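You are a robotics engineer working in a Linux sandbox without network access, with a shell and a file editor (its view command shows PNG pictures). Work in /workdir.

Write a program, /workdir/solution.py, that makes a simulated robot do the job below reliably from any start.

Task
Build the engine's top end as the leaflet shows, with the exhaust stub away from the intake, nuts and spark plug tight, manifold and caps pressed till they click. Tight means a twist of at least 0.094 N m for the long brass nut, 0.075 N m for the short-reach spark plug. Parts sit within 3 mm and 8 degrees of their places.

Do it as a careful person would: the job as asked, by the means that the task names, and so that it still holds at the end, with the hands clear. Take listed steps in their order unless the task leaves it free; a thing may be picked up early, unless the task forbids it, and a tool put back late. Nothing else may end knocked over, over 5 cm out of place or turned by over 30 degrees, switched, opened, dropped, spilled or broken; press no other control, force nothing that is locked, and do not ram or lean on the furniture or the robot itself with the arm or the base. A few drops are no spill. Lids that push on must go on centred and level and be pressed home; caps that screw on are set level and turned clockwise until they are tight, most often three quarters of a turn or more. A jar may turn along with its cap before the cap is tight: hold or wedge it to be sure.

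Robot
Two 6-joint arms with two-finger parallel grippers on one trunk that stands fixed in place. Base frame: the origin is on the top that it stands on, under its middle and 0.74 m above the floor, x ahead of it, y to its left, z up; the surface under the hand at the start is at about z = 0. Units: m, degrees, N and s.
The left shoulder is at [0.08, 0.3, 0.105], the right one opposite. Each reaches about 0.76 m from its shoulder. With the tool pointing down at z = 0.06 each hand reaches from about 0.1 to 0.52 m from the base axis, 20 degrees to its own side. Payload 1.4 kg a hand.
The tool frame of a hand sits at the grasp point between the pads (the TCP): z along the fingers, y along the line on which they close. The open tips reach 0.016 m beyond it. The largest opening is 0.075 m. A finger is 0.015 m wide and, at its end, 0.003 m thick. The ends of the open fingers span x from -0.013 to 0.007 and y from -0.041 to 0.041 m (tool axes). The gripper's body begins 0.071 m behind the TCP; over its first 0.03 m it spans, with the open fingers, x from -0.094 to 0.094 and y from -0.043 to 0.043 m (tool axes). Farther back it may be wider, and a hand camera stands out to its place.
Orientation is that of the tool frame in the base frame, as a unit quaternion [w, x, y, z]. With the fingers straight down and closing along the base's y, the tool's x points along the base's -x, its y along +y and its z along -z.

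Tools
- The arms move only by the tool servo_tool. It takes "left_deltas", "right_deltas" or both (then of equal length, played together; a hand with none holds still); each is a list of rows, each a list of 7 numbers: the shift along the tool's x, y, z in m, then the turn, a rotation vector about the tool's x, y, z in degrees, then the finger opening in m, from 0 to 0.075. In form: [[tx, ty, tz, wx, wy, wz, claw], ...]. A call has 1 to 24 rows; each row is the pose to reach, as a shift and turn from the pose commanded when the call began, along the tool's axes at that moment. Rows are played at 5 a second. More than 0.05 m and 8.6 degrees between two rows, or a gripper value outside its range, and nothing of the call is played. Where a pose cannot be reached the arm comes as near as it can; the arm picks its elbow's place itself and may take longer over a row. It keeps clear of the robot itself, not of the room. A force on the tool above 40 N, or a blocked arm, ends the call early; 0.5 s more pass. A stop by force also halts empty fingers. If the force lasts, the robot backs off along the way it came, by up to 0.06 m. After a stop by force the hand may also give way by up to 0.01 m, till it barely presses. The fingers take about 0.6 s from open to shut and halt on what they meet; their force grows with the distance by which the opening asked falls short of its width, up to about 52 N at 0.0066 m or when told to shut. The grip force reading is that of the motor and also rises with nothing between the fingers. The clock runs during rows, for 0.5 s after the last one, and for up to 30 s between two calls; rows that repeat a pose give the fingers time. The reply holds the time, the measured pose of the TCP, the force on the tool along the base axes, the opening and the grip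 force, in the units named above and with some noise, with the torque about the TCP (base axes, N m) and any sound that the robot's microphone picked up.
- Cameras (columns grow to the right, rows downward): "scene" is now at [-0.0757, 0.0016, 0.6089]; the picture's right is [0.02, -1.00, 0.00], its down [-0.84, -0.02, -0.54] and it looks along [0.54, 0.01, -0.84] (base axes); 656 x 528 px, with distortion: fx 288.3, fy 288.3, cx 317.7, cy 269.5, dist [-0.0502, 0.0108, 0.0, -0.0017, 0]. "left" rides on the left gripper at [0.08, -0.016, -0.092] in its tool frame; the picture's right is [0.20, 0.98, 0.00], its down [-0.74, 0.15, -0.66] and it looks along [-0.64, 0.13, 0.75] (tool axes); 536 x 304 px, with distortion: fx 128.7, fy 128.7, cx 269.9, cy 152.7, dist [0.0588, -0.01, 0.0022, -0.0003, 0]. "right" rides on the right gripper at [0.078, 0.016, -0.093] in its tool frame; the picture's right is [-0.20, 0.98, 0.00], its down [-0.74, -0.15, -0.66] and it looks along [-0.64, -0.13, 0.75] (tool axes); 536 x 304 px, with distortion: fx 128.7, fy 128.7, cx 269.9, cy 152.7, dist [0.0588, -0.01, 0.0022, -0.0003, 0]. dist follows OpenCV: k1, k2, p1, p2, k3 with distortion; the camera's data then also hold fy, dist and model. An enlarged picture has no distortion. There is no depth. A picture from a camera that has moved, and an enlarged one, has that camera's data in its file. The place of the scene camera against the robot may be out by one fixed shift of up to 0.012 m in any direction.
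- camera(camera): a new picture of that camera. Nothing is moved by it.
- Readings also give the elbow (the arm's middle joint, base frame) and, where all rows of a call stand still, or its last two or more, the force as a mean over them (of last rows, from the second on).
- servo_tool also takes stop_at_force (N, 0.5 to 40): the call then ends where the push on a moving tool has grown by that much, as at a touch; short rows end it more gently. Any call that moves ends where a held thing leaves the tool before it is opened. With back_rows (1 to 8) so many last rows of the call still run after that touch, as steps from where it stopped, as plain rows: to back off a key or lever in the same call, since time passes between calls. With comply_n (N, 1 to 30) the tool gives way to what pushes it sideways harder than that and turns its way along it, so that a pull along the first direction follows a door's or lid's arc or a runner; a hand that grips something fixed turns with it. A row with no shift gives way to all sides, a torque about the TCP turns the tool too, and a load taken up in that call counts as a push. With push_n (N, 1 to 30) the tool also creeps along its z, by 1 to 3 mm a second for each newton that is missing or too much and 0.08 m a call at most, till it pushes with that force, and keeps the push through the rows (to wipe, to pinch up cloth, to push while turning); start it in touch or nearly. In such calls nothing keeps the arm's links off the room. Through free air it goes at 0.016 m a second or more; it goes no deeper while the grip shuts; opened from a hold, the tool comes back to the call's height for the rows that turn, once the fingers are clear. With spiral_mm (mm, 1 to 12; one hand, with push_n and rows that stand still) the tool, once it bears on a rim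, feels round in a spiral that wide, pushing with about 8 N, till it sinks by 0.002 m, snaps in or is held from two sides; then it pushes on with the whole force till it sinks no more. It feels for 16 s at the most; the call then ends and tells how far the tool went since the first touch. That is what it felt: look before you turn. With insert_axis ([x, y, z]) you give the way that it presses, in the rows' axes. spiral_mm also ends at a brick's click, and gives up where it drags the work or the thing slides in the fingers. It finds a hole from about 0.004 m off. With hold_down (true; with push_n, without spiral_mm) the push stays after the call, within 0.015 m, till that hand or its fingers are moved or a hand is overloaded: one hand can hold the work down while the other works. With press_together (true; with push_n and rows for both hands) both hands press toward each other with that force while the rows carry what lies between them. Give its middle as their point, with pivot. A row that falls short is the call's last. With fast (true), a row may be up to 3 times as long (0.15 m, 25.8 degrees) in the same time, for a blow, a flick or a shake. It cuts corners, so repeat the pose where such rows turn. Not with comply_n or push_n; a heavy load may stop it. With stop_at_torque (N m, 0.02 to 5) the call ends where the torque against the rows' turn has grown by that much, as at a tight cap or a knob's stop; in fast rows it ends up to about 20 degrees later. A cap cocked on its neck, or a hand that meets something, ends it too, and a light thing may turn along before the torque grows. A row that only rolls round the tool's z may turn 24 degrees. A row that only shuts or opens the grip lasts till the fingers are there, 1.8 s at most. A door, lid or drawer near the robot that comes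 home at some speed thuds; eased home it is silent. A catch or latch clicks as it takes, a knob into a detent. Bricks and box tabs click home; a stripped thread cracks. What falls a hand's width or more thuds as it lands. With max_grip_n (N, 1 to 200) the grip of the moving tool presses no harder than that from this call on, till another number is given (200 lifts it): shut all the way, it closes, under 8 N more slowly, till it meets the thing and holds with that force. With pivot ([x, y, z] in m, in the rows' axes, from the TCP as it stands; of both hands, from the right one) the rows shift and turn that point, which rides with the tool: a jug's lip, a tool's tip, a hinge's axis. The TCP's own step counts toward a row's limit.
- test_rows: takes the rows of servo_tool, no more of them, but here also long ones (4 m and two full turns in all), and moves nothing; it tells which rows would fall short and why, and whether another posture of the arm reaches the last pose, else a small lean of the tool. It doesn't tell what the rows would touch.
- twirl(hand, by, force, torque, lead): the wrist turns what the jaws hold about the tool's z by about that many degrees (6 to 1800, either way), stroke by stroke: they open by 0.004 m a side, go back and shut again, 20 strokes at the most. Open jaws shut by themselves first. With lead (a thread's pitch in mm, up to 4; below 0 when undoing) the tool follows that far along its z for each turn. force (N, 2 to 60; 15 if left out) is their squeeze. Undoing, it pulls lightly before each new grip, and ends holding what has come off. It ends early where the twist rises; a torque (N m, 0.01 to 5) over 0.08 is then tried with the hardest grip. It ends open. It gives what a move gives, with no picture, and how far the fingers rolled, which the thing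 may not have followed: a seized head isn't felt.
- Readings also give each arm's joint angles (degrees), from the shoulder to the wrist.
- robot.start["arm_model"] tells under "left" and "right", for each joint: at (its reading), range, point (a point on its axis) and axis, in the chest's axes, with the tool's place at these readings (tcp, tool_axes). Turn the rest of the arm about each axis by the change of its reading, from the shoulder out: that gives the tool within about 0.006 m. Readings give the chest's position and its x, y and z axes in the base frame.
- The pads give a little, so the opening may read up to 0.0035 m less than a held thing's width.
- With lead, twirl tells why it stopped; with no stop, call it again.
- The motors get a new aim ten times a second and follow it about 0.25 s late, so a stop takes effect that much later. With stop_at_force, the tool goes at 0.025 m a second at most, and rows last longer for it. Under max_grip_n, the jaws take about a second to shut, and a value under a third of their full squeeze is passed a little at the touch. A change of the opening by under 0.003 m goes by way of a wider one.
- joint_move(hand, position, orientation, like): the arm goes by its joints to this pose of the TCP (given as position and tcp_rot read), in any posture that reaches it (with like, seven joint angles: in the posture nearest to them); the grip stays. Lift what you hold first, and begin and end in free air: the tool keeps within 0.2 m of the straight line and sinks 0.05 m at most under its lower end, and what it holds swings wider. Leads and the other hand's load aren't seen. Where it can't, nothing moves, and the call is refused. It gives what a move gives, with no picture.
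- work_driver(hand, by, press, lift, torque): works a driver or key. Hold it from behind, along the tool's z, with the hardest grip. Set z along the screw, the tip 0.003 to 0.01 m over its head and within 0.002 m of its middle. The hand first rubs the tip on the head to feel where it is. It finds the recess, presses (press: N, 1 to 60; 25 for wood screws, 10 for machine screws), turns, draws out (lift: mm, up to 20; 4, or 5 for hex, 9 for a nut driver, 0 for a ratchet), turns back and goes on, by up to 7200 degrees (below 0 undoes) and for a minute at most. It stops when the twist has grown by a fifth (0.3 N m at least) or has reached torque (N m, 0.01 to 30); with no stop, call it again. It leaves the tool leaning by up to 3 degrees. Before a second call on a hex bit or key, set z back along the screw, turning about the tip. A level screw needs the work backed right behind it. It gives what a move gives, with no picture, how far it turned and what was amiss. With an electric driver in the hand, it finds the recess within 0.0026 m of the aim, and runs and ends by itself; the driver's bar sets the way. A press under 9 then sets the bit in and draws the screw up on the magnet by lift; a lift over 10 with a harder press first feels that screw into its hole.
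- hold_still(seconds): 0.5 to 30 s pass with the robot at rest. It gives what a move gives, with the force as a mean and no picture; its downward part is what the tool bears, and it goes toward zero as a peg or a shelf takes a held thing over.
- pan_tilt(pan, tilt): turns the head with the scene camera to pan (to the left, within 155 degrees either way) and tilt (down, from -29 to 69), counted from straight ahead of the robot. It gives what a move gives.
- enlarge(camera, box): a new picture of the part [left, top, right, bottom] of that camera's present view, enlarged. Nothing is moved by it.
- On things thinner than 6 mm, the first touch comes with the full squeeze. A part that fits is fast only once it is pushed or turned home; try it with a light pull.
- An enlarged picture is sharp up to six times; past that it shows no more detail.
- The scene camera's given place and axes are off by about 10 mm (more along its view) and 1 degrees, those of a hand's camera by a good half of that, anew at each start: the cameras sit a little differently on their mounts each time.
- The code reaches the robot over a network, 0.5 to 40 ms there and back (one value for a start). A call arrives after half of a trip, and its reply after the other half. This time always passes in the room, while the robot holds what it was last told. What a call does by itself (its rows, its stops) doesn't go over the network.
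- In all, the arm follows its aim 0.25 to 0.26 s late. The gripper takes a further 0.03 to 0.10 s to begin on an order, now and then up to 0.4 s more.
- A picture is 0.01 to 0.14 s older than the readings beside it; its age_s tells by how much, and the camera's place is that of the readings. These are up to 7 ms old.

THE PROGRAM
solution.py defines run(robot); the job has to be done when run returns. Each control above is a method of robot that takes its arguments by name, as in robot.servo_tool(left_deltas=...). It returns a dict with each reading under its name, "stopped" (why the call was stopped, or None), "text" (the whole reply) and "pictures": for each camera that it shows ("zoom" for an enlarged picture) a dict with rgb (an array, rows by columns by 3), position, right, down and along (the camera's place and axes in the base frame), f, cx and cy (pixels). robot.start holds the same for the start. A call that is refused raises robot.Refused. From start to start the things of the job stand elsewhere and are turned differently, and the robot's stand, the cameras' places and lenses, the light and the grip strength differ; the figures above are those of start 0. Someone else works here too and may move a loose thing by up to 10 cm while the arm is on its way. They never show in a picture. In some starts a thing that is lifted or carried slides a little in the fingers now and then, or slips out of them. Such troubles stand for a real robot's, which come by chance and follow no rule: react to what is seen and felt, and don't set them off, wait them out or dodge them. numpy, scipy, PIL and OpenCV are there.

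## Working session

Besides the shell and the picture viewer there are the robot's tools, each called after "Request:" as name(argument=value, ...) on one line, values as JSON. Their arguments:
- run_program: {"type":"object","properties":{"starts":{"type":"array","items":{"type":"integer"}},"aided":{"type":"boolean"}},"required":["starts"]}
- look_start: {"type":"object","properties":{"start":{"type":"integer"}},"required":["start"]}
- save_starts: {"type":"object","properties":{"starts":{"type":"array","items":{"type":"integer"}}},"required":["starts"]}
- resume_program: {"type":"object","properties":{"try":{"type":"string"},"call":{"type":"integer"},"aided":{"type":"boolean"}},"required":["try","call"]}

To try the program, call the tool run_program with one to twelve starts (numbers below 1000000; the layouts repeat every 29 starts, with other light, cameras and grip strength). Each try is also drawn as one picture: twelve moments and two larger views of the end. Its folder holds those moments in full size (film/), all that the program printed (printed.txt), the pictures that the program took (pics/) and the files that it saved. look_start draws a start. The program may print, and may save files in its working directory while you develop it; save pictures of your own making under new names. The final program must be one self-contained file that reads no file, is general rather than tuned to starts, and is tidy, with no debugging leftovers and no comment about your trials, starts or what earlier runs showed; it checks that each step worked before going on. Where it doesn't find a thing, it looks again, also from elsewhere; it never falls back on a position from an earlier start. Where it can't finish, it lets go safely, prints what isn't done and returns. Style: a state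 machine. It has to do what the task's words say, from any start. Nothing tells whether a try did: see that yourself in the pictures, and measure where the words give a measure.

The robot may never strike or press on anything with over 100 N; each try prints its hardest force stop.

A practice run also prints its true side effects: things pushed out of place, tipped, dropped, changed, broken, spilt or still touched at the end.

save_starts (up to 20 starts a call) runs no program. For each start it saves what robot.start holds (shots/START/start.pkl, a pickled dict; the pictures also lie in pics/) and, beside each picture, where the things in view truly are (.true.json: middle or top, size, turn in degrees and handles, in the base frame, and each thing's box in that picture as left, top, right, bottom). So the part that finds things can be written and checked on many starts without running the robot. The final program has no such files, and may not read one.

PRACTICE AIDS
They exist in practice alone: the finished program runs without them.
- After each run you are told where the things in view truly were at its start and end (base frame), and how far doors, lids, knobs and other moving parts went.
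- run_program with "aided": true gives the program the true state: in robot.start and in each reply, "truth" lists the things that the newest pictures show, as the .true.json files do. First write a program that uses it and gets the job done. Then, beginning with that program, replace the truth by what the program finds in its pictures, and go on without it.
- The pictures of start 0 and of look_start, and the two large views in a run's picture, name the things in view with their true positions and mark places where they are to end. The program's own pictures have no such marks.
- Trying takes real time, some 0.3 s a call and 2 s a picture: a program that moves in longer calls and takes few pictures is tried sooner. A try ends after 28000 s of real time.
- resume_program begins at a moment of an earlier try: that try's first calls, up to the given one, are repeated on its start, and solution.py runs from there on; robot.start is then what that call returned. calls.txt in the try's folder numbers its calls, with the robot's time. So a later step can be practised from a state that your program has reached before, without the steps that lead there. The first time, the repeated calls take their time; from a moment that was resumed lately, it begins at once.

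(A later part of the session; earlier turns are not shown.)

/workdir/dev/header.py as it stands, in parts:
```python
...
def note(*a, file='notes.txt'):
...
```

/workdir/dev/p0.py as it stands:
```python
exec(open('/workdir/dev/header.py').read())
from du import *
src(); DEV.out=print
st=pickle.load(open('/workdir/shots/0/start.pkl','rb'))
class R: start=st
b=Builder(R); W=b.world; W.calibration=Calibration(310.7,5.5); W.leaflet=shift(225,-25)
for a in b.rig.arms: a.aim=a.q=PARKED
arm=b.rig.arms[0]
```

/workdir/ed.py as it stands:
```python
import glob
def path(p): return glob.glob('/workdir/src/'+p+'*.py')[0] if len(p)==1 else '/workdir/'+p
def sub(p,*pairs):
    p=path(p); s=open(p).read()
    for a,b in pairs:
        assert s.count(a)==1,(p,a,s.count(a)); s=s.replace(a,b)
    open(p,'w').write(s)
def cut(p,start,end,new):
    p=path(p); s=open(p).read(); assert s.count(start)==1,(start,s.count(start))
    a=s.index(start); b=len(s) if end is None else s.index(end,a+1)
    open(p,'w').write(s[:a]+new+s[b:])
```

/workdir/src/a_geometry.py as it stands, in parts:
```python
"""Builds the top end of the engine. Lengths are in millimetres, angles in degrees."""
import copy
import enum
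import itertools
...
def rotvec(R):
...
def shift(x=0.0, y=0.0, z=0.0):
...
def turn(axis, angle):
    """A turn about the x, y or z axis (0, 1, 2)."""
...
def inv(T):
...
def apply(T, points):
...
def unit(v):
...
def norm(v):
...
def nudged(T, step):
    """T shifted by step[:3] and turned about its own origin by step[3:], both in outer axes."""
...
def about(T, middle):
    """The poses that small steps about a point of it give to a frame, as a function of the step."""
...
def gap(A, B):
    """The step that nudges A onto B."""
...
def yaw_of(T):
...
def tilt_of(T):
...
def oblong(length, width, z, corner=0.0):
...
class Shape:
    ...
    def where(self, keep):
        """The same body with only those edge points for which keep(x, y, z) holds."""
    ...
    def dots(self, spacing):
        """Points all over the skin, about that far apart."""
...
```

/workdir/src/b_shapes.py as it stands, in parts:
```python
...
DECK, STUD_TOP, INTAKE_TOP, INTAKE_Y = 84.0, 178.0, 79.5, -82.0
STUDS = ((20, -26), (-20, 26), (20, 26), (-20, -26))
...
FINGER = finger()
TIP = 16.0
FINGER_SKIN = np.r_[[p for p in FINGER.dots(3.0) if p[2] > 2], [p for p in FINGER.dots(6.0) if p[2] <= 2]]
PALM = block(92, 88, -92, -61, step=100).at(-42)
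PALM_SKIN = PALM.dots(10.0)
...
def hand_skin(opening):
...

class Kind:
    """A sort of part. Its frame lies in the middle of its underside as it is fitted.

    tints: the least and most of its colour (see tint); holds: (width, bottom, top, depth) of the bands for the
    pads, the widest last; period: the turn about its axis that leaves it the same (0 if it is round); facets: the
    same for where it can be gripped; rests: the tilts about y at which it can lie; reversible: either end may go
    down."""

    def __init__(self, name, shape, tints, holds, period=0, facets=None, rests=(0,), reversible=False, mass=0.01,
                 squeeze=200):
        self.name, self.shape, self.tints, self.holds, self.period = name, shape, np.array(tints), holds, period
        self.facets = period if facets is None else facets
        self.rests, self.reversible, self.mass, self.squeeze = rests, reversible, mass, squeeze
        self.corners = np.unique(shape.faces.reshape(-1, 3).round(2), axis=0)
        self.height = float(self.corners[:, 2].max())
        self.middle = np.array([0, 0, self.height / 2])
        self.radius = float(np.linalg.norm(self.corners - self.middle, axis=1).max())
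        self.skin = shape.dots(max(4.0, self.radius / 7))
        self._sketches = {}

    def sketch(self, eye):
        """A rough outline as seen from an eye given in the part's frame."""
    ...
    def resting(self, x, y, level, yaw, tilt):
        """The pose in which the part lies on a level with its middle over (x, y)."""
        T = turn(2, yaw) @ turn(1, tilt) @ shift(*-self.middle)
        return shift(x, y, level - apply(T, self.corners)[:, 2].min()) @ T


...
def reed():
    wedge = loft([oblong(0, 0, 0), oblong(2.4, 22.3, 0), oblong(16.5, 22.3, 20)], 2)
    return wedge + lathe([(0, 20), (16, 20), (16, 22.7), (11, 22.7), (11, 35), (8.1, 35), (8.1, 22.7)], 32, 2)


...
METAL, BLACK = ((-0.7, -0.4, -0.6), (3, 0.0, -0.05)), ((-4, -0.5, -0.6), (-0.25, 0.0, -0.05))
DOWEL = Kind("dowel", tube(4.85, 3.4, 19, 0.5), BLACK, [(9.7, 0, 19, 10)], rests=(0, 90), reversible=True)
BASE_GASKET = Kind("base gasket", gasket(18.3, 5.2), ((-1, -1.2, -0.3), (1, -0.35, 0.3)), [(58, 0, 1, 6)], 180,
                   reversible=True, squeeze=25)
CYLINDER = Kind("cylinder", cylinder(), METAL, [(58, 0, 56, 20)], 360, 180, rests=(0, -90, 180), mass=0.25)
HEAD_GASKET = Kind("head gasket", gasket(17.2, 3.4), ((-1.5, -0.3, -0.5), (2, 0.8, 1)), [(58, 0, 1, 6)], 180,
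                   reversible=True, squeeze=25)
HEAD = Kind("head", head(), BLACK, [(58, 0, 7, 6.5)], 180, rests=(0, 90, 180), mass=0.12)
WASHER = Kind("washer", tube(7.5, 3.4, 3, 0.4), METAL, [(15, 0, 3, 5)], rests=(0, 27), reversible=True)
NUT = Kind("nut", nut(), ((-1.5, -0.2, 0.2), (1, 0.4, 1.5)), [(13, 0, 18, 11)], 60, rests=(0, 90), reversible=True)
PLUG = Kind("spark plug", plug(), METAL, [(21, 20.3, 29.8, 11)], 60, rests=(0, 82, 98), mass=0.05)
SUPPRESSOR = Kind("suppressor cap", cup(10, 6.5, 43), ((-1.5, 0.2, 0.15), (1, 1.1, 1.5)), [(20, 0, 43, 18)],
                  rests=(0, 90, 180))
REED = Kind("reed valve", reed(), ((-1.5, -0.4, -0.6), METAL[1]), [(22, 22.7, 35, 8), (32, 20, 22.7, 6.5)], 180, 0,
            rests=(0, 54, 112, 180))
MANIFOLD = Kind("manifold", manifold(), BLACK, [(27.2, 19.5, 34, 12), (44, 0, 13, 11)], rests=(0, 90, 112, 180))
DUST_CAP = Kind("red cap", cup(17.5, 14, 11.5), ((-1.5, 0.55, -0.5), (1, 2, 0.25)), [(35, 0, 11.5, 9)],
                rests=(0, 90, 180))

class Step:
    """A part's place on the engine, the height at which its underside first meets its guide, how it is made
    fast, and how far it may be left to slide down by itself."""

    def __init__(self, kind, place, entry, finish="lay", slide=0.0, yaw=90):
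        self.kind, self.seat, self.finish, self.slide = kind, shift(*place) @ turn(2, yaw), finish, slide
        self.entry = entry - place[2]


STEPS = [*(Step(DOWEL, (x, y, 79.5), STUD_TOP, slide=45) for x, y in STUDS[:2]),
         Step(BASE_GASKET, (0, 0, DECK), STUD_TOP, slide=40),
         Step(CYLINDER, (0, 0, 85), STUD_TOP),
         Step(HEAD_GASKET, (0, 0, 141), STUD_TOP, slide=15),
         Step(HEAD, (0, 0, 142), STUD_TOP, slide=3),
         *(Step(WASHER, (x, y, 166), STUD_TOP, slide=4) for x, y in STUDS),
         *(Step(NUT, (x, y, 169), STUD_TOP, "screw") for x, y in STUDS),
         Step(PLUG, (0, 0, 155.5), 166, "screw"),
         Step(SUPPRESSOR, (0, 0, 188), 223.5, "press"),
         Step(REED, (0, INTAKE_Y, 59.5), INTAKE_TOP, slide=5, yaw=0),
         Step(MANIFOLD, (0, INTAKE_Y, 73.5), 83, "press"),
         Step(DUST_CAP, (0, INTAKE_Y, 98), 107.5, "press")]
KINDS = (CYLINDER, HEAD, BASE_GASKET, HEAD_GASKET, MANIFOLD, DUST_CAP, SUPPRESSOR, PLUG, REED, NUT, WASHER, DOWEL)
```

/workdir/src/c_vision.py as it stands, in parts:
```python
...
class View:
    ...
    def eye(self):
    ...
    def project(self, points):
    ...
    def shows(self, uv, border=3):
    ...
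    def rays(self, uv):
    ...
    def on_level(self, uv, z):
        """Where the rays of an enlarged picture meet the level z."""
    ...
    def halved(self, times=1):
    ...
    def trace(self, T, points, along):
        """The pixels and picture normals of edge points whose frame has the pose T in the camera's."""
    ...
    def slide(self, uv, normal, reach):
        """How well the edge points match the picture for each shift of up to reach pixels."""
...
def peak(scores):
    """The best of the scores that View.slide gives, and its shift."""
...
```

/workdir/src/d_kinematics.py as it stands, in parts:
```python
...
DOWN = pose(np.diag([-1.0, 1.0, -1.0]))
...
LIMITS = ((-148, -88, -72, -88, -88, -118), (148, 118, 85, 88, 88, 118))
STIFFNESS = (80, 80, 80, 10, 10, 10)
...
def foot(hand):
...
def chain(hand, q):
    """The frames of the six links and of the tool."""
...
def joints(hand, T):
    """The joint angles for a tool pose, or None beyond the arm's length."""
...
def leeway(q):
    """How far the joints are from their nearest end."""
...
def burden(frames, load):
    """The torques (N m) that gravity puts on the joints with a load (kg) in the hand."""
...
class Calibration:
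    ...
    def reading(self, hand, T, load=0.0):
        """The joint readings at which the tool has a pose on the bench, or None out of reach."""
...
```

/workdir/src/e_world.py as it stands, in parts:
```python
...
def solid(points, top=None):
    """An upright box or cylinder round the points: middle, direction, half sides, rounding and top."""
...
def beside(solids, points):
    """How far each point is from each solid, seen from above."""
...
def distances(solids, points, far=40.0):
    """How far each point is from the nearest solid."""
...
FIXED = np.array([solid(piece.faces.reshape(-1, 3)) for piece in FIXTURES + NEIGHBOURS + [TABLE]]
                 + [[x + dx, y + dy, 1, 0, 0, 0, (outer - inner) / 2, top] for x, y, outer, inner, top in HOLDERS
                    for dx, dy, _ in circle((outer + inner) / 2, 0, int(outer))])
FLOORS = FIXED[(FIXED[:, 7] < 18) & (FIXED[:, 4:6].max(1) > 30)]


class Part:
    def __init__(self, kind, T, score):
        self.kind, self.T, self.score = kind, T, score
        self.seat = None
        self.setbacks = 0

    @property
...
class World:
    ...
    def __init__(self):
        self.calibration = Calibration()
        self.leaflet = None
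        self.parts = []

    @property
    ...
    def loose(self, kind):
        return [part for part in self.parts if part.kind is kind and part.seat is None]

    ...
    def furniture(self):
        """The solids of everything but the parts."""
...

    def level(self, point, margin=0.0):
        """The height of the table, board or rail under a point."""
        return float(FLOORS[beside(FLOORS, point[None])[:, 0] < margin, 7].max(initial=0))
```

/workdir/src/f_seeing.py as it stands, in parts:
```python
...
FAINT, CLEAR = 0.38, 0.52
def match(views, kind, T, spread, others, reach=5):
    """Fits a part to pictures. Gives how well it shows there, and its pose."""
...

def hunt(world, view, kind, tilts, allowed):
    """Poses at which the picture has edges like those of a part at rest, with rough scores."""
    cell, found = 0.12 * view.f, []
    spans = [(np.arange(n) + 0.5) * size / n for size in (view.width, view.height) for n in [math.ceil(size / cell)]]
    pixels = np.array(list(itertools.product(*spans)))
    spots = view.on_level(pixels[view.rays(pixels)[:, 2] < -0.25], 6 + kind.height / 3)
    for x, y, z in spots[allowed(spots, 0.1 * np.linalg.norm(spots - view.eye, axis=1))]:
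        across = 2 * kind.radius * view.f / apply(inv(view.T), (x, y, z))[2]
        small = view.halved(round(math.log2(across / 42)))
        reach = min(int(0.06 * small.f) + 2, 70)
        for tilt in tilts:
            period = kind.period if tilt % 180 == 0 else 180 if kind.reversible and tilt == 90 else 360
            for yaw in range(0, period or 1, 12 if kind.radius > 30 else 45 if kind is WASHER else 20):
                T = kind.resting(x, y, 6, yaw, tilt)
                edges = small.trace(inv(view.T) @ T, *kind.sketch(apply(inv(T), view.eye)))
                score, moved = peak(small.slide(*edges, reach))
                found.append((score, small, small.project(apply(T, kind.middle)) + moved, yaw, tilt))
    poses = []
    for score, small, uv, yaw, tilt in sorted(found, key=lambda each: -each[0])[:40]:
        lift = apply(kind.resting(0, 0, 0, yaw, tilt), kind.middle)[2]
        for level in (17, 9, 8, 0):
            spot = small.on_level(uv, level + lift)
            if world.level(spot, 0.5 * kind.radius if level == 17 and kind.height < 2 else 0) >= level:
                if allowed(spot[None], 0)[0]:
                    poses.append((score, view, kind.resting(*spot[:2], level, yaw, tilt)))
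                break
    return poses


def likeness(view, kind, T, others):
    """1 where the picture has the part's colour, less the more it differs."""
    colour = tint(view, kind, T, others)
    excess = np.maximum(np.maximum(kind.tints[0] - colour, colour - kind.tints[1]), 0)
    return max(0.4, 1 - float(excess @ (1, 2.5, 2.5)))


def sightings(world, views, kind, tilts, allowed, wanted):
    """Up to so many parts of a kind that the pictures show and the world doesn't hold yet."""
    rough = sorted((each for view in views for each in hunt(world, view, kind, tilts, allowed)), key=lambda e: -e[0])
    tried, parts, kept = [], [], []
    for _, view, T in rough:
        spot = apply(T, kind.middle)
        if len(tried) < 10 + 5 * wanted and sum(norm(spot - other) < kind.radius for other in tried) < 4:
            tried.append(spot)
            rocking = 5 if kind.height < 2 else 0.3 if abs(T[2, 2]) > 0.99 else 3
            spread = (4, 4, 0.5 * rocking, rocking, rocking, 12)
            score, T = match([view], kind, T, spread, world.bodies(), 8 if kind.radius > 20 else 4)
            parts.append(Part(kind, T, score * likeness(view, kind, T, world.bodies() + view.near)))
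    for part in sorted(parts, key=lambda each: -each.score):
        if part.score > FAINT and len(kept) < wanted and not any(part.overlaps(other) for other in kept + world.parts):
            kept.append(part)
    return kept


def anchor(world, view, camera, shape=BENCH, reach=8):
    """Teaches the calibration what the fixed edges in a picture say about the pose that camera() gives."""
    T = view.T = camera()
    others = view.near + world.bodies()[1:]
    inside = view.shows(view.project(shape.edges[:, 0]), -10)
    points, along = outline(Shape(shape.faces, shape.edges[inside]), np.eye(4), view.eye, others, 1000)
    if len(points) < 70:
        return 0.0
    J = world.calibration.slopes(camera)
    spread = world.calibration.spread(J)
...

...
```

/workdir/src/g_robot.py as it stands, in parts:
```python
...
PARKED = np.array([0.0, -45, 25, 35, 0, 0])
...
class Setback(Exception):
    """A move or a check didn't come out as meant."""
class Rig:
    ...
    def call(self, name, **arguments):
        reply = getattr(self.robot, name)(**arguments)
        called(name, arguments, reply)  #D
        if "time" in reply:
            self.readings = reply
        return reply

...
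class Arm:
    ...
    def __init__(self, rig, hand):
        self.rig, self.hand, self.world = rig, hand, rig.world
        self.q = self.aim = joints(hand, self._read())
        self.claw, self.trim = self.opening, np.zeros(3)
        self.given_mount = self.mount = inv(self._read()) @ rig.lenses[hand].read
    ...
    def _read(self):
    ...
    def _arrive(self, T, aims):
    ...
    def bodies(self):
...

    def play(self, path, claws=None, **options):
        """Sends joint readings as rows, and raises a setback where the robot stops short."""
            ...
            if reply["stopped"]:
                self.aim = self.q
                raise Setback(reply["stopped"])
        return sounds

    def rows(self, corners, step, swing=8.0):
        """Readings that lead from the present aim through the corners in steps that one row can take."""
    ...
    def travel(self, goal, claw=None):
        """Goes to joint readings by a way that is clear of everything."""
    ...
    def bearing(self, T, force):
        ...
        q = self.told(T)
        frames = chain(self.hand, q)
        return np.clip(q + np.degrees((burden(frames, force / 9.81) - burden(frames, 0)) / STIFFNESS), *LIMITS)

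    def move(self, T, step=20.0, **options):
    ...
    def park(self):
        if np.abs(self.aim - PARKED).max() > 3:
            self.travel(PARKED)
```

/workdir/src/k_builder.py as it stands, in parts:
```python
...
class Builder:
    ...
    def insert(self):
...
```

View /workdir/tmp/a.png

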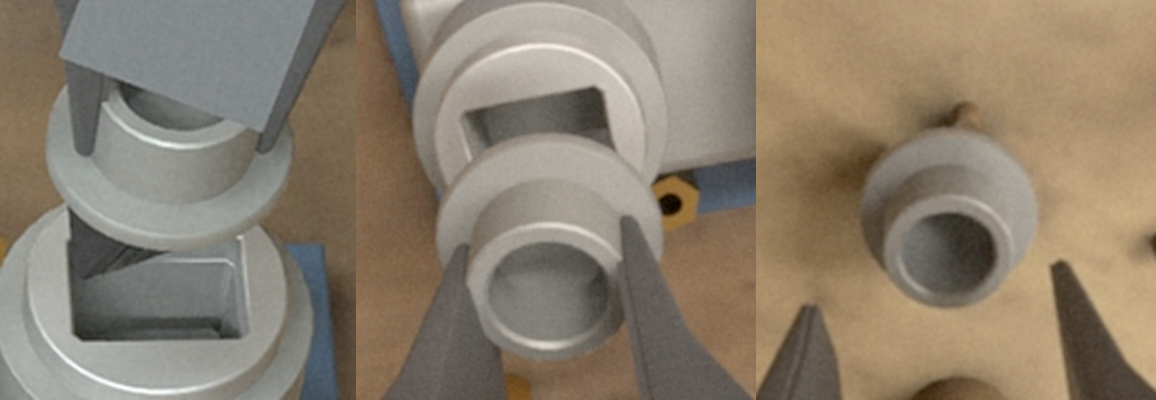

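```bash
cd /workdir && cp -r src tmp/src_011 && python3 - <<'E'
from ed import *
sub('a',('import copy\n','import collections\nimport copy\n'))
sub('b',('''TIP = 16.0
FINGER_SKIN = np.r_[[p for p in FINGER.dots(3.0) if p[2] > 2], [p for p in FINGER.dots(6.0) if p[2] <= 2]]
''','''TIP = 17.0
TOE = np.array([(x, y, TIP) for x in (-6.5, -3, 0, 3, 6) for y in (0, 3)])
FINGER_SKIN = np.r_[TOE, [p for p in FINGER.dots(3.0) if 2 < p[2] < 15], [p for p in FINGER.dots(6.0) if p[2] <= 2]]
'''))
cut('b','class Kind:','        self.facets =','''Hold = collections.namedtuple("Hold", "width bottom top depth aside", defaults=[0.0])
Hold.__doc__ = """A band round a part for the pads, how deep the tips go past its top and how far beside the axis."""


class Kind:
    """A sort of part. Its frame lies in the middle of its underside as it is fitted.

    tints: the least and most of its colour (see tint); holds: the widest last; period: the turn about its axis that
    leaves it the same (0 if it is round); facets: the same for where it can be gripped; rests: the tilts about y at
    which it can lie; reversible: either end may go down."""

    def __init__(self, name, shape, tints, holds, period=0, facets=None, rests=(0,), reversible=False, mass=0.01,
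                 squeeze=200):
        self.name, self.shape, self.tints, self.period = name, shape, np.array(tints), period
        self.holds = [Hold(*each) for each in holds]
''')
sub('b',('''        T = turn(2, yaw) @ turn(1, tilt) @ shift(*-self.middle)
        return shift(x, y, level - apply(T, self.corners)[:, 2].min()) @ T
''','''        T = turn(2, yaw) @ turn(1, tilt) @ turn(2, 30 if self.period == 60 else 0) @ shift(*-self.middle)
        return shift(x, y, level - self.underside(T)) @ T

    def underside(self, T):
        return float(apply(T, self.corners)[:, 2].min())
'''),
('oblong(16.5, 22.3, 20)], 2)','oblong(16.5, 22.3, 20)], 1)'),
('[(58, 0, 1, 6)], 180,\n                   reversible=True, squeeze=25)\nCYL','[(58, 0, 1, 6, 22)], 180,\n                   reversible=True, squeeze=25)\nCYL'),
('mass=0.25','mass=0.42'),('[(58, 0, 7, 6.5)], 180, rests=(0, 90, 180), mass=0.12','[(58, 0, 7, 7)], 180, rests=(0, 90, 180), mass=0.15'),
('[(15, 0, 3, 5)]','[(15, 0, 3, 5, -2.5)]'),('[(13, 0, 18, 11)], 60,','[(13, 0, 18, 12)], 60, 30,'),('[(21, 20.3, 29.8, 11)], 60,','[(21, 20.3, 29.8, 12)], 60, 30,'),
('[(9.7, 0, 19, 10)]','[(9.7, 0, 19, 11)]'),('(22, 22.7, 35, 8)','(21, 22.7, 35, 9)'))
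cut('b','class Step:','KINDS =','''class Step:
    """A part's place on the engine, the height at which its underside first meets its guide, how it is made fast,
    and the least, the best and the most that it is left to slide down by itself."""

    def __init__(self, kind, place, entry, finish="lay", slide=(0, 0, 0), yaw=90):
        self.kind, self.seat, self.finish, self.slide = kind, shift(*place) @ turn(2, yaw), finish, slide
        self.entry = entry - place[2]


STEPS = [*(Step(DOWEL, (x, y, 79.5), STUD_TOP, slide=(0, 0, 45)) for x, y in STUDS[:2]),
         Step(BASE_GASKET, (0, 0, DECK), STUD_TOP, slide=(7, 11, 35)),
         Step(CYLINDER, (0, 0, 85), STUD_TOP),
         Step(HEAD_GASKET, (0, 0, 141), STUD_TOP, slide=(7, 11, 15)),
         Step(HEAD, (0, 0, 142), STUD_TOP, slide=(0, 0, 4)),
         *(Step(WASHER, (x, y, 166), STUD_TOP, slide=(2, 2, 6)) for x, y in STUDS),
         *(Step(NUT, (x, y, 169), STUD_TOP, "screw") for x, y in STUDS),
         Step(PLUG, (0, 0, 155.5), 166, "screw"),
         Step(SUPPRESSOR, (0, 0, 188), 223.5, "press"),
         Step(REED, (0, INTAKE_Y, 59.5), INTAKE_TOP, slide=(0, 0, 12), yaw=0),
         Step(MANIFOLD, (0, INTAKE_Y, 73.5), 95, "press"),
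         Step(DUST_CAP, (0, INTAKE_Y, 99), 107.5, "press")]
''')
sub('e',('FLOORS = FIXED[(FIXED[:, 7] < 18) & (FIXED[:, 4:6].max(1) > 30)]\n',''),
('''    def __init__(self, kind, T, score):
        self.kind, self.T, self.score = kind, T, score
        self.seat = None
        self.setbacks = 0
''','''    """A part with its pose, how well it showed there and from where."""

    def __init__(self, kind, T, score, eye):
        self.kind, self.T, self.score, self.eye = kind, T, score, eye
        self.fitted = False
'''),('part.seat is None]','not part.fitted]'),('        self.parts = []\n','        self.parts, self.mirages = [], []\n'))
cut('e','    def level(self',None,'''    def floors(self):
        """The solids on which a part may rest."""
        solids = np.r_[self.furniture(), np.reshape([solid(part.skin) for part in self.parts if part.fitted], (-1, 8))]
        engine = np.hypot(*solids[:, :2].T) < 100
        return solids[(solids[:, 4:7].max(1) > 16) & (engine | (solids[:, 7] < 18))]


def supported(floors, kind, T, eye):
    """The poses like T, on the line of sight through it, in which a part rests on one of the floors."""
    middle, found = apply(T, kind.middle), []
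    levels = np.unique(floors[:, 7])[::-1]
    moves = (levels - kind.underside(T))[:, None] * (middle - eye) / (middle[2] - eye[2])
    for level, move, apart in zip(levels, moves, beside(floors, middle + moves).T):
        if (apart[floors[:, 7] == level].min() < (0.5 * kind.radius if kind.height < 2 else 2.5)
                and apart[floors[:, 7] > level].min(initial=0) > -1.5):
            found.append(shift(*move) @ T)
    return found
''')
cut('f','def hunt(','def likeness','''def hunt(floors, view, kind, tilts, allowed):
    """Poses at which the picture has edges like those of a part at rest, with rough scores."""
    cell, found = 0.12 * view.f, []
    spans = [(np.arange(n) + 0.5) * size / n for size in (view.width, view.height) for n in [math.ceil(size / cell)]]
    pixels = np.array(list(itertools.product(*spans)))
    ledges = floors[floors[:, 7] > 18][:, (0, 1, 7)] + (0, 0, kind.height / 3)
    spots = np.r_[view.on_level(pixels[view.rays(pixels)[:, 2] < -0.25], 6 + kind.height / 3),
                  ledges[view.shows(view.project(ledges))]]
    for x, y, z in spots[allowed(spots, 0.1 * np.linalg.norm(spots - view.eye, axis=1))]:
        across = 2 * kind.radius * view.f / apply(inv(view.T), (x, y, z))[2]
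        small = view.halved(round(math.log2(across / 42)))
        reach = min(int(0.06 * small.f) + 2, 70)
        for tilt in tilts if across > 13 else ():
            period = kind.period if tilt % 180 == 0 else 180 if kind.reversible and tilt == 90 else 360
            for yaw in range(0, period or 1, 12 if kind.radius > 30 else 45 if kind is WASHER else 20):
                T = kind.resting(x, y, z - kind.height / 3, yaw, tilt)
                edges = small.trace(inv(view.T) @ T, *kind.sketch(apply(inv(T), view.eye)))
                found.append((*peak(small.slide(*edges, reach)), small, T))
    poses = []
    for score, moved, small, T in sorted(found, key=lambda each: -each[0])[:40]:
        middle = apply(T, kind.middle)
        T = shift(*small.on_level(small.project(middle) + moved, middle[2]) - middle) @ T
        rests = [P for P in supported(floors, kind, T, view.eye) if allowed(apply(P, kind.middle)[None], 0)[0]]
        poses += [(score, view, P) for P in rests]
    return poses


def looseness(kind, T):
    """How far the pose of a part at rest may differ from a guess at it."""
    rocking = 5 if kind.height < 2 else 0.3 if abs(T[2, 2]) > 0.99 else 3
    return 4, 4, 0.3 + 0.4 * rocking, rocking, rocking, 12


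''')
cut('f','def sightings(','def anchor','''def sightings(world, views, kind, tilts, allowed, tries):
    """Parts of a kind that the pictures may show, where allowed(spots, margin) holds."""
    floors, others, tried, parts = world.floors(), world.bodies(), [], []
    rough = sorted((each for view in views for each in hunt(floors, view, kind, tilts, allowed)), key=lambda e: -e[0])
    for _, view, T in rough:
        spot = apply(T, kind.middle)
        known = any(norm(spot - part.middle) < 8 for part in world.parts)
        if len(tried) < tries and not known and sum(norm(spot - other) < kind.radius for other in tried) < 4:
            tried.append(spot)
            score, T = match([view], kind, T, looseness(kind, T), others, 8 if kind.radius > 20 else 4)
            parts.append(Part(kind, T, score * likeness(view, kind, T, others + view.near), view.eye))
    return parts


def discover(world, views, kind, allowed):
    """Adds to the world the parts of a kind that it lacks, as far as the pictures show them."""
    wanted = sum(step.kind is kind for step in STEPS) - sum(part.kind is kind for part in world.parts)
    taken = world.parts + [part for part in world.mirages if part.kind is kind]
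    seen, kept = [], []
    for tilts in (kind.rests[:1], kind.rests[1:]):
        if sum(part.score > CLEAR for part in kept) < wanted:
            seen, kept = seen + sightings(world, views, kind, tilts, allowed, 10 + 5 * wanted), []
            for part in sorted(seen, key=lambda each: -each.score):
                if part.score > FAINT and len(kept) < wanted and not any(map(part.overlaps, kept + taken)):
                    kept.append(part)
    for part in kept:  #D
        note("found", kind.name, part.score, part.middle, yaw_of(part.T), tilt_of(part.T))  #D
    world.parts += kept


''')
# robot
sub('g',('''        self.q = self.aim = joints(hand, self._read())
''','''        self.q = self.aim = self.sent = joints(hand, self._read())
        self.adrift = False
'''))
cut('g','    def play(self','    def rows','''    def deflection(self, q, weight):
        """How far a weight (kg) in the hand bends the soft joints."""
        frames = chain(self.hand, q)
        return np.degrees((burden(frames, weight) - burden(frames, 0)) / STIFFNESS)

    def play(self, path, claws=None, **options):
        """Sends joint readings as rows and gives what was heard. Raises a setback where the robot stops short."""
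        claws = [self.claw] * len(path) if claws is None else claws
        sounds = ""
        for first in range(0, len(path), 24):
            start, aims, rows = inv(chain(self.hand, self.sent)[-1]), [self.aim, *path[first:first + 24]], []
            for self.aim, self.claw in zip(aims[1:], claws[first:]):
                self.sent = np.clip(self.aim - self.deflection(self.aim, self.load), *np.add(LIMITS, [[-1.5], [1.5]]))
                D = start @ chain(self.hand, self.sent)[-1]
                rows.append(np.r_[D[:3, 3] / 1000, rotvec(D), min(max(self.claw / 1000, 0), 0.075)].tolist())
            try:
                reply = self.rig.call("servo_tool", **{self.hand + "_deltas": rows}, **options)
                self._arrive(self._read(), aims)
                sounds += " " + str(reply.get("heard", ""))
                if reply["stopped"] or "out of reach" in reply["text"] and f"row {len(rows)}" in reply["text"]:
                    raise Setback(reply["stopped"] or "a pose is out of reach")
            except Setback:
                self.aim = self.sent = self.q
                self.adrift = True
                raise
        return sounds

''')
sub('g',('''        reply = getattr(self.robot, name)(**arguments)
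''','''        try:
            reply = getattr(self.robot, name)(**arguments)
        except self.robot.Refused as refusal:
            raise Setback(f"{name} was refused: {refusal}") from refusal
'''),('''            self.aim = self.q
            raise Setback("the arm didn't get''','''            self.adrift = True
            raise Setback("the arm didn't get'''),
('''        frames = chain(self.hand, q)
        return np.clip(q + np.degrees((burden(frames, force / 9.81) - burden(frames, 0)) / STIFFNESS), *LIMITS)
''','''        return q + self.deflection(q, force / 9.81)
'''),('-5, 5)','-8, 8)'),
('''        if np.abs(self.aim - PARKED).max() > 3:
            self.travel(PARKED)
''','''        """Folds the arm away. After a stop, it also gives the robot its aim anew."""
        if np.abs(self.aim - PARKED).max() > 3:
            self.travel(PARKED)
        if self.adrift:
            T = chain(self.hand, PARKED)[-1]
            half = math.radians(norm(rotvec(T))) / 2
            self.rig.call("joint_move", hand=self.hand, position=(T[:3, 3] / 1000).tolist(),
                          orientation=[math.cos(half), *(math.sin(half) * unit(rotvec(T))).tolist()])
            self.aim = self.sent = PARKED
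            self._arrive(self._read(), [PARKED] * 2)
            self.adrift = False
'''))
E
cat > src/h_planning.py <<'E'


# ---------------------------------------------------------------- planning ways and grasps

HOVER = 16.0


def balls(arm, frames):
    """Middles and radii of balls that cover the camera, the wrist and the forearm."""
    lens = apply(arm.mount, (0, 0, -12))
    on_tool = [lens, 0.65 * lens + (0, 0, -42), 0.3 * lens + (0, 0, -84), (-44, 0, -115), (-44, 0, -166)]
    elbow, wrist = frames[2, :3, 3], frames[3, :3, 3]
    forearm = wrist + np.linspace(0, 1, 5)[:, None] * (elbow - wrist)
    return np.r_[apply(frames[-1], on_tool), forearm], np.array([18, 10, 10, 42, 42, 42, 40, 40, 40, 45])


def room(arm, q, solids, opening, carried=None):
    """How far the arm at these readings stays from the solids and from itself, less a margin that grows with
    the distance from the fingertips."""
    frames = arm.frames(q)
    skin = hand_skin(opening) if carried is None else np.r_[hand_skin(opening), carried]
    middles, radii = balls(arm, frames)
    points = apply(frames[-1], skin)
    apart = np.r_[distances(solids, points, 25.0), distances(solids, middles, 70.0)]
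    for limb, low, high, radius in ((frames[1], 0, 264, 45), (frames[0], -105, 0, 60)):
        x, y, z = apply(inv(limb), np.r_[points, middles[:4]]).T
        apart[:len(x)] = np.minimum(apart[:len(x)], np.sqrt(x * x + y * y + (z - np.clip(z, low, high)) ** 2) - radius)
    return float((apart - np.r_[0.04 * np.maximum(TIP - skin[:, 2], 0), radii + 4]).min())


def raised(arm, q, height):
    """Readings with the tool that much higher, leaning outward no more than the wrist needs."""
    T = shift(z=height) @ chain(arm.hand, q)[-1]
    for lean in range(0, 80, 3):
        higher = joints(arm.hand, nudged(T, np.r_[0, 0, 0, -lean * turn(2, q[0])[:3, 1]]))
        if leeway(higher) >= min(leeway(q), 1.0) - 0.01:
            return higher
    return None


def route(arm, goal):
    """The corners of a way from the arm's aim to the goal: up, across and down."""
    solids, opening = arm.world.solids(), arm.opening
    carried = apply(arm.grip, arm.held.kind.skin) if arm.held else None
    ladders = []
    for q in (arm.aim, goal):
        rungs = [q] + [raised(arm, q, height) for height in (25, 55, 90, 130, 170, 210, 250)]
        ladders.append([rung for rung in rungs if rung is not None])

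    def clear(a, b, enough):
        count = int(np.abs((b - a) * (8, 8, 6, 5, 3, 2.5)).sum() / 22) + 2
        return all(room(arm, a + (b - a) * k / (count - 1), solids, opening, carried) >= enough
                   for k in sorted(range(count), key=lambda k: k % 4))

    pairs = sorted(itertools.product(*(range(len(ladder)) for ladder in ladders)), key=sum)
    for enough, tucked in itertools.product((14.0, 5.0, -3.0), (False, True)):
        for up, down in pairs:
            a, b = ladders[0][up], ladders[1][down]
            across = [a, np.r_[a[0], -15, 0, 60, 0, a[5]], np.r_[b[0], -15, 0, 60, 0, b[5]], b] if tucked else [a, b]
            if all(clear(p, q, enough) for p, q in zip(across, across[1:])):
                return ladders[0][1:up + 1] + across[1:-1] + ladders[1][down::-1]
    raise Setback("no clear way")


def strain(q):
    """The cost of a posture: infinite out of reach, high near the ends of the joints."""
    if leeway(q) < 1:
        return math.inf
    return (max(0.0, 6 - leeway(q)) / 4) ** 2 + (q[5] / 200) ** 2 + (q[4] / 100) ** 2 + (q[1] / 110) ** 2


def crowding(clearance):
    return math.inf if clearance < 0 else (max(0.0, 6 - clearance) / 3.5) ** 3


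def grasp_pose(hold, azimuth, lean):
    """The tool's pose in the part's frame. The camera's side of the hand rises with the lean."""
    cosine, sine = math.cos(math.radians(lean)), math.sin(math.radians(lean))
    inward = hold.depth - 6 * (abs(cosine) + abs(sine))
    height = hold.top - inward if cosine > -0.01 else hold.bottom + inward
    return turn(2, azimuth) @ shift(hold.aside * np.sign(lean), 0, height) @ turn(1, lean) @ DOWN @ shift(z=6 - TIP)


def floor_lift(floors, tool, width, opening):
    """How far the tool has to rise for the closing hand to pass over the floors."""
    toes = [(TOE + (0, each / 2, 0)) * (1, side, 1) for each in (width, (width + opening) / 2) for side in (1, -1)]
    skin = np.concatenate([hand_skin(opening), *toes])
    points = apply(tool, skin)
    floor = ((beside(floors, points) < 1.2) * floors[:, 7:]).max(0)
    return float((floor + 0.05 * (TIP - skin[:, 2]) - points[:, 2]).max())


class Grasp:
    """One way to take a part that has the pose T, or to set it down so."""

    def __init__(self, arm, kind, T, hold, azimuth, lean):
        self.arm, self.kind, self.T, self.hold, self.azimuth, self.lean = arm, kind, T, hold, azimuth, lean
        self.key = arm.hand, hold, azimuth % kind.period if kind.period else 0, lean
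        self.tool = T @ grasp_pose(hold, azimuth, lean)
        cornered = kind.period == 60 and azimuth % 60 != 0
        self.width = hold.width * (1.15 if cornered else 1)
        self.opening, self.grounded, self.whole_cost = self.width + 14, False, None
        slant = 180 - tilt_of(self.tool)
        self.cost = math.inf
        if slant < 62 and abs(self.tool[2, 1]) < 0.48:
            self.cost = (slant / 35) ** 2 + (4 * self.tool[2, 1]) ** 2 + kind.holds.index(hold) + 3 * cornered
            self.cost += strain(arm.reading(self.tool))
        if self.cost < math.inf and leeway(arm.reading(self.over(HOVER))) < 0.5:
            self.cost = math.inf

    def over(self, margin):
        """The tool's pose, raised till the fingertips are that far above the part."""
        top = apply(self.T, self.kind.corners)[:, 2].max()
        return shift(z=top + margin - apply(self.tool, TOE)[:, 2].min()) @ self.tool

    def fitted(self, solids):
        """Chooses the opening and the height that suit the surroundings, and gives the whole cost."""
        if self.whole_cost is not None:
            return self.whole_cost
        below = (solids[:, 7] < self.kind.underside(self.T) + 1.5) | (solids[:, 7] < 18) & (solids[:, 4:6].max(1) > 30)
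        highest = apply(self.T, [(0, 0, self.hold.bottom), (0, 0, self.hold.top)])[:, 2].max()
        plain, self.whole_cost = self.tool, math.inf
        for spare, shallow, price in ((14, 0, 0.0), (9, 0, 0.6), (5.5, 0, 2.0), (7, 4, 2.5)):
            if self.cost + price >= self.whole_cost:
                break
            opening = self.width + spare
            lift = floor_lift(solids[below], plain, self.width, opening)
            tool = shift(z=max(shallow, lift)) @ plain
            tips = [apply(tool, TOE + (0, side * self.width / 2, 0))[:, 2].min() for side in (-1, 1)]
            overlap, q = highest - max(tips), self.arm.reading(tool)
            if overlap < min(2.0, self.kind.height - 1) or leeway(q) < 1:
                continue
            lens = apply(tool @ self.arm.mount, (0, 0, -12))
            clearance = min(room(self.arm, q, solids[~below], opening), distances(solids[below], lens[None])[0] - 21)
            cost = self.cost + price + 0.4 * max(0.0, 5 - overlap) + crowding(clearance)
            if cost < self.whole_cost:
                self.whole_cost, self.tool, self.opening, self.grounded = cost, tool, opening, lift > shallow - 1.5
        return self.whole_cost


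def grasps(arms, kind, T):
    """The reachable ways to take a part, not yet checked for room."""
    flipped = about(T, kind.middle)(np.r_[0, 0, 0, 180 * T[:3, 1]])
    poses = [each for each in (T, flipped) if each[2, 2] > -0.5] if kind.reversible else [T]
    found = []
    for P, hold, lean in itertools.product(poses, kind.holds, range(-180, 180, 5)):
        if hold is kind.holds[-1] or abs(lean) <= 70:
            for azimuth in range(0, 360, kind.facets or 15):
                if (P @ turn(2, azimuth) @ turn(1, lean))[2, 2] > 0.45:
                    found += [Grasp(arm, kind, P, hold, azimuth, lean) for arm in arms]
    return [grasp for grasp in found if grasp.cost < math.inf]


class Placing:
    """The best way for an arm to bring a part, which has the pose grip in the tool's frame, to its seat: how the
    part is turned, how high it is let go, and how far it can be turned back and forth there."""

    ABOVE = 9.0

    def __init__(self, arm, step, grip, width, solids):
        def free(seat, height):
            q = arm.reading(shift(z=height) @ seat @ inv(grip))
            return room(arm, q, solids, width + 7) + 1.5 if leeway(q) >= 1 else -1.0

        def swing(seat, way):
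            return next((a for a in range(0, 80, 8) if min(free(seat @ turn(2, way * (a + 8)), height)
                                                           for height in (0, step.entry + 4)) < 1), 80)

        self.cost, self.seat, self.release, self.swing = math.inf, step.seat, 0.0, (0, 0)
        least, best, most = step.slide
        options = []
        for yaw in range(0, 360, 15 if step.kind.period < 180 else step.kind.period):
            seat = step.seat @ turn(2, yaw)
            over = arm.reading(shift(z=step.entry + self.ABOVE) @ seat @ inv(grip))
            options.append((strain(over) + ((180 - tilt_of(grip)) / 35) ** 2, yaw, seat))
        for cost, _, seat in sorted(options, key=lambda each: each[:2]):
            for release in range(least, most + 1, 4):
                total = cost + (3 + 0.06 * release if release > best else 0)
                if total >= self.cost:
                    break
                total, swings = total + crowding(free(seat, release)), (0, 0)
                if step.finish == "screw" and total < self.cost:
                    swings = swing(seat, 1), swing(seat, -1)
                    total += 400 / sum(swings) - 2.5 if sum(swings) >= 48 else math.inf
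                if total < self.cost:
                    self.cost, self.seat, self.release, self.swing = total, seat, release, swings
            if step.finish == "screw" and self.cost < math.inf:
                break


Plan = collections.namedtuple("Plan", "cost grasp stage", defaults=[math.inf, None, None])
Plan.__doc__ = """How to take a part and, if it can't go to its seat at once, how to set it down on the way."""


class Planner:
    """Finds how to get a part to its seat. Grasps like those that have failed cost more."""

    def __init__(self, world, arms, step, part, failed):
        self.world, self.arms, self.step, self.kind, self.failed = world, arms, step, part.kind, failed
        self.solids = world.solids(but=part)
        self._placings = {}

    def placing_cost(self, grasp):
        hand, hold, azimuth, lean = grasp.key
        key = hand, hold, azimuth if self.kind.facets == 180 else 0, lean
        if self.kind is REED:
            key = grasp.key
        if key not in self._placings:
            grip = inv(grasp_pose(*key[1:]))
            self._placings[key] = Placing(grasp.arm, self.step, grip, grasp.width, self.solids).cost
        return self._placings[key]

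    def options(self, T):
        found = grasps(self.arms, self.kind, T)
        for grasp, (arm, tool) in itertools.product(found, self.failed):
            if arm is grasp.arm:
                grasp.cost += 2.5 * max(0.0, 1 - norm(gap(tool, grasp.tool)) / 45)
        return sorted(found, key=lambda grasp: grasp.cost)

    def direct(self, options, best=Plan()):
        """The cheapest of the grasps with which the part can be fitted."""
        for grasp in sorted(options, key=lambda each: each.cost + (each.lean / 35) ** 2):
            if grasp.cost + (grasp.lean / 35) ** 2 < best.cost and abs(grasp.lean) <= 65:
                placing = self.placing_cost(grasp)
                if grasp.cost + placing < best.cost and grasp.fitted(self.solids) + placing < best.cost:
                    best = Plan(grasp.whole_cost + placing, grasp)
        return best

    def stages(self):
        """For each arm, the free spot on the table that suits it best."""
        spots = np.array([(x, y, 0.0) for x in range(-210, 160, 15) for y in range(-450, 451, 15)])
        free = np.minimum(beside(self.solids[self.solids[:, 7] > 0], spots).min(0) - self.kind.radius, 45)
        reaches = [np.linalg.norm((spots - apply(self.world.base, foot(arm.hand)))[:, :2], axis=1) for arm in self.arms]
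        return [spots[np.argmax(free - 0.2 * abs(reach - 320) - 0.03 * abs(spots[:, 1]))] for reach in reaches]

    def plan(self, T):
        options = self.options(T)
        best, firsts = self.direct(options), collections.defaultdict(list)
        if best.cost < 14:
            return best
        for grasp in options:
            firsts[grasp.key].append(grasp)
        now = 90 - abs(90 - tilt_of(T)) if self.kind.reversible else tilt_of(T)
        for tilt in (tilt for tilt in self.kind.rests if tilt == 0 or 30 < abs(tilt) < now + 20):
            for (arm, spot), yaw in itertools.product(zip(self.arms, self.stages()),
                                                      range(0, 360 if tilt else self.kind.period or 1, 30)):
                seconds = grasps([arm], self.kind, self.kind.resting(*spot, yaw, tilt))
                onward = 4 + self.direct(seconds, Plan(25 + abs(tilt) / 5 if abs(tilt) < now - 20 else math.inf)).cost
                for second in seconds:
                    for first in firsts[second.key]:
                        if first.cost + second.cost + onward < best.cost:
                            cost = first.fitted(self.solids) + second.fitted(self.solids) + onward
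                            best = Plan(cost, first, second) if cost < best.cost else best
        return best
E
cat > dev/p1.py <<'E'
import sys; sys.path.insert(0,'/workdir/dev')
exec(open('/workdir/dev/p0.py').read())
P={DOWEL:(-30,-390,9),BASE_GASKET:(-42,185,17),CYLINDER:(115,118,0),HEAD_GASKET:(-52,285,17),HEAD:(82,408,0),WASHER:(14,252,9),NUT:(117,-118,0),PLUG:(135,-82,0),SUPPRESSOR:(-50,-230,9),REED:(-5,-248,9),MANIFOLD:(120,-200,0),DUST_CAP:(-130,-350,0)}
def show(step,tilt,yaw):
    k=step.kind; part=Part(k,k.resting(*P[k],yaw,tilt),1,None); W.parts.append(part); t=time.time()
    c,g,s=Planner(W,b.rig.arms,step,part,[]).plan(part.T)
    if s: note(k.name,tilt,yaw,c,g.arm.hand,g.azimuth,g.lean,'stage',s.T[:3,3],tilt_of(s.T),time.time()-t)
    elif g:
        pl=Placing(g.arm,step,inv(g.tool)@g.T,g.width,W.solids(but=part))
        note(k.name,tilt,yaw,c,g.arm.hand,g.azimuth,g.lean,g.opening,g.grounded,pl.cost,pl.release,pl.swing,time.time()-t)
    else: note(k.name,tilt,yaw,'none',time.time()-t)
    W.parts.remove(part); return part
done=set()
for step in STEPS:
    part=show(step,0,90)
    if step.kind not in done and len(sys.argv)>1:
        for tilt in step.kind.rests[1:]: show(step,tilt,40)
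    done.add(step.kind)
    part.T=step.seat; part.fitted=True; W.parts.append(part)
E
python3 dev/p1.py all
```

```text
0 0s dowel 0 90 1.55 right 240 25 23.70 False 0.97 0 (0, 0) 0.39
0 0s dowel 90 40 4.02 right 180 -45 23.70 True 1.87 0 (0, 0) 0.52
0 0s dowel 0 90 1.68 right 240 25 23.70 False 1.10 0 (0, 0) 0.37
0 0s base gasket 0 90 3.14 left 180 -40 72 False 1.48 11 (0, 0) 0.09
0 0s cylinder 0 90 1.83 left 180 -30 72 False 0.85 0 (0, 0) 0.03
0 0s cylinder -90 40 8.22 left 0 90 stage [-179.0 -39.2 39.0] 90.00 1.53
0 0s cylinder 180 40 none 1.71
0 0s head gasket 0 90 1.04 left 180 -20 72 False 0.45 11 (0, 0) 0.02
0 0s head 0 90 1.23 left 0 -20 72 True 0.71 0 (0, 0) 0.02
0 0s head 90 40 10.08 left 0 -90 stage [-175.3 -20.9 39.0] 90.00 0.75
0 0s head 180 40 50.93 left 0 140 stage [-159.0 -4.69 39.0] 90.00 1.04
0 0s washer 0 90 3.34 left 255 -20 29 True 0.69 2 (0, 0) 0.28
0 0s washer 27 40 5.17 left 345 -45 29 True 1.80 2 (0, 0) 0.39
0 0s washer 0 90 3.02 left 255 -15 29 True 0.49 2 (0, 0) 0.32
0 0s washer 0 90 3.31 left 255 -20 29 True 0.63 2 (0, 0) 0.36
0 0s washer 0 90 3.32 left 255 -20 29 True 0.64 2 (0, 0) 0.35
0 0s nut 0 90 2.20 right 300 -25 27 False 1.60 0 (56, 56) 0.28
0 0s nut 90 40 17.78 right 330 -95 stage [-145.5 -7.79 6.50] 90.00 2.05
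0 0s nut 0 90 2.49 right 300 -25 27 False 1.89 0 (48, 56) 0.29
0 0s nut 0 90 2.69 left 240 -30 27 False 1.57 0 (64, 56) 0.32
0 0s nut 0 90 1.95 right 300 -25 27 False 1.35 0 (64, 56) 0.29
0 0s spark plug 0 90 2.41 right 300 -30 35 False 1.58 0 (64, 56) 0.28
0 0s spark plug 82 40 22.39 right 330 -85 stage [-133.2 -29.2 7.87] 82.00 1.94
0 0s spark plug 98 40 22.66 right 330 -100 stage [-133.2 -29.2 7.87] 82.00 2.05
0 0s suppressor cap 0 90 1.66 right 285 -30 34 False 0.83 0 (0, 0) 0.17
0 0s suppressor cap 90 40 4.65 right 0 -65 34 False 3.48 0 (0, 0) 0.07
0 0s suppressor cap 180 40 11.91 right 90 -135 stage [-139.2 -18.6 9.95] 90.00 5.42
0 0s reed valve 0 90 0.20 right 315 0 35 False 0.18 0 (0, 0) 0.46
0 0s reed valve 54 40 2.24 right 15 -35 35 False 1.05 0 (0, 0) 0.14
0 0s reed valve 112 40 11.14 right 0 -105 stage [-157.1 -12.3 1.12] 54.00 9.80
0 0s reed valve 180 40 16.85 right 0 130 stage [-141.9 14.1 23.3] 112.00 12.61
0 0s manifold 0 90 0.29 right 285 0 41.20 False 0.17 0 (0, 0) 0.30
0 0s manifold 90 40 11.21 right 0 -90 stage [-135.3 -8.50 21.9] 90.00 4.65
0 0s manifold 112 40 11.52 right 0 -105 stage [-135.3 -8.50 21.9] 90.00 9.62
0 0s manifold 180 40 14.37 right 30 130 stage [-157.9 13.7 25.3] 112.00 10.27
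0 0s red cap 0 90 0.23 right 210 0 49 True 0.18 0 (0, 0) 0.25
0 0s red cap 90 40 3.46 right 0 -50 49 False 2.08 0 (0, 0) 0.07
0 0s red cap 180 40 13.35 right 150 -135 stage [-147.1 -4.98 17.4] 90.00 6.60
```

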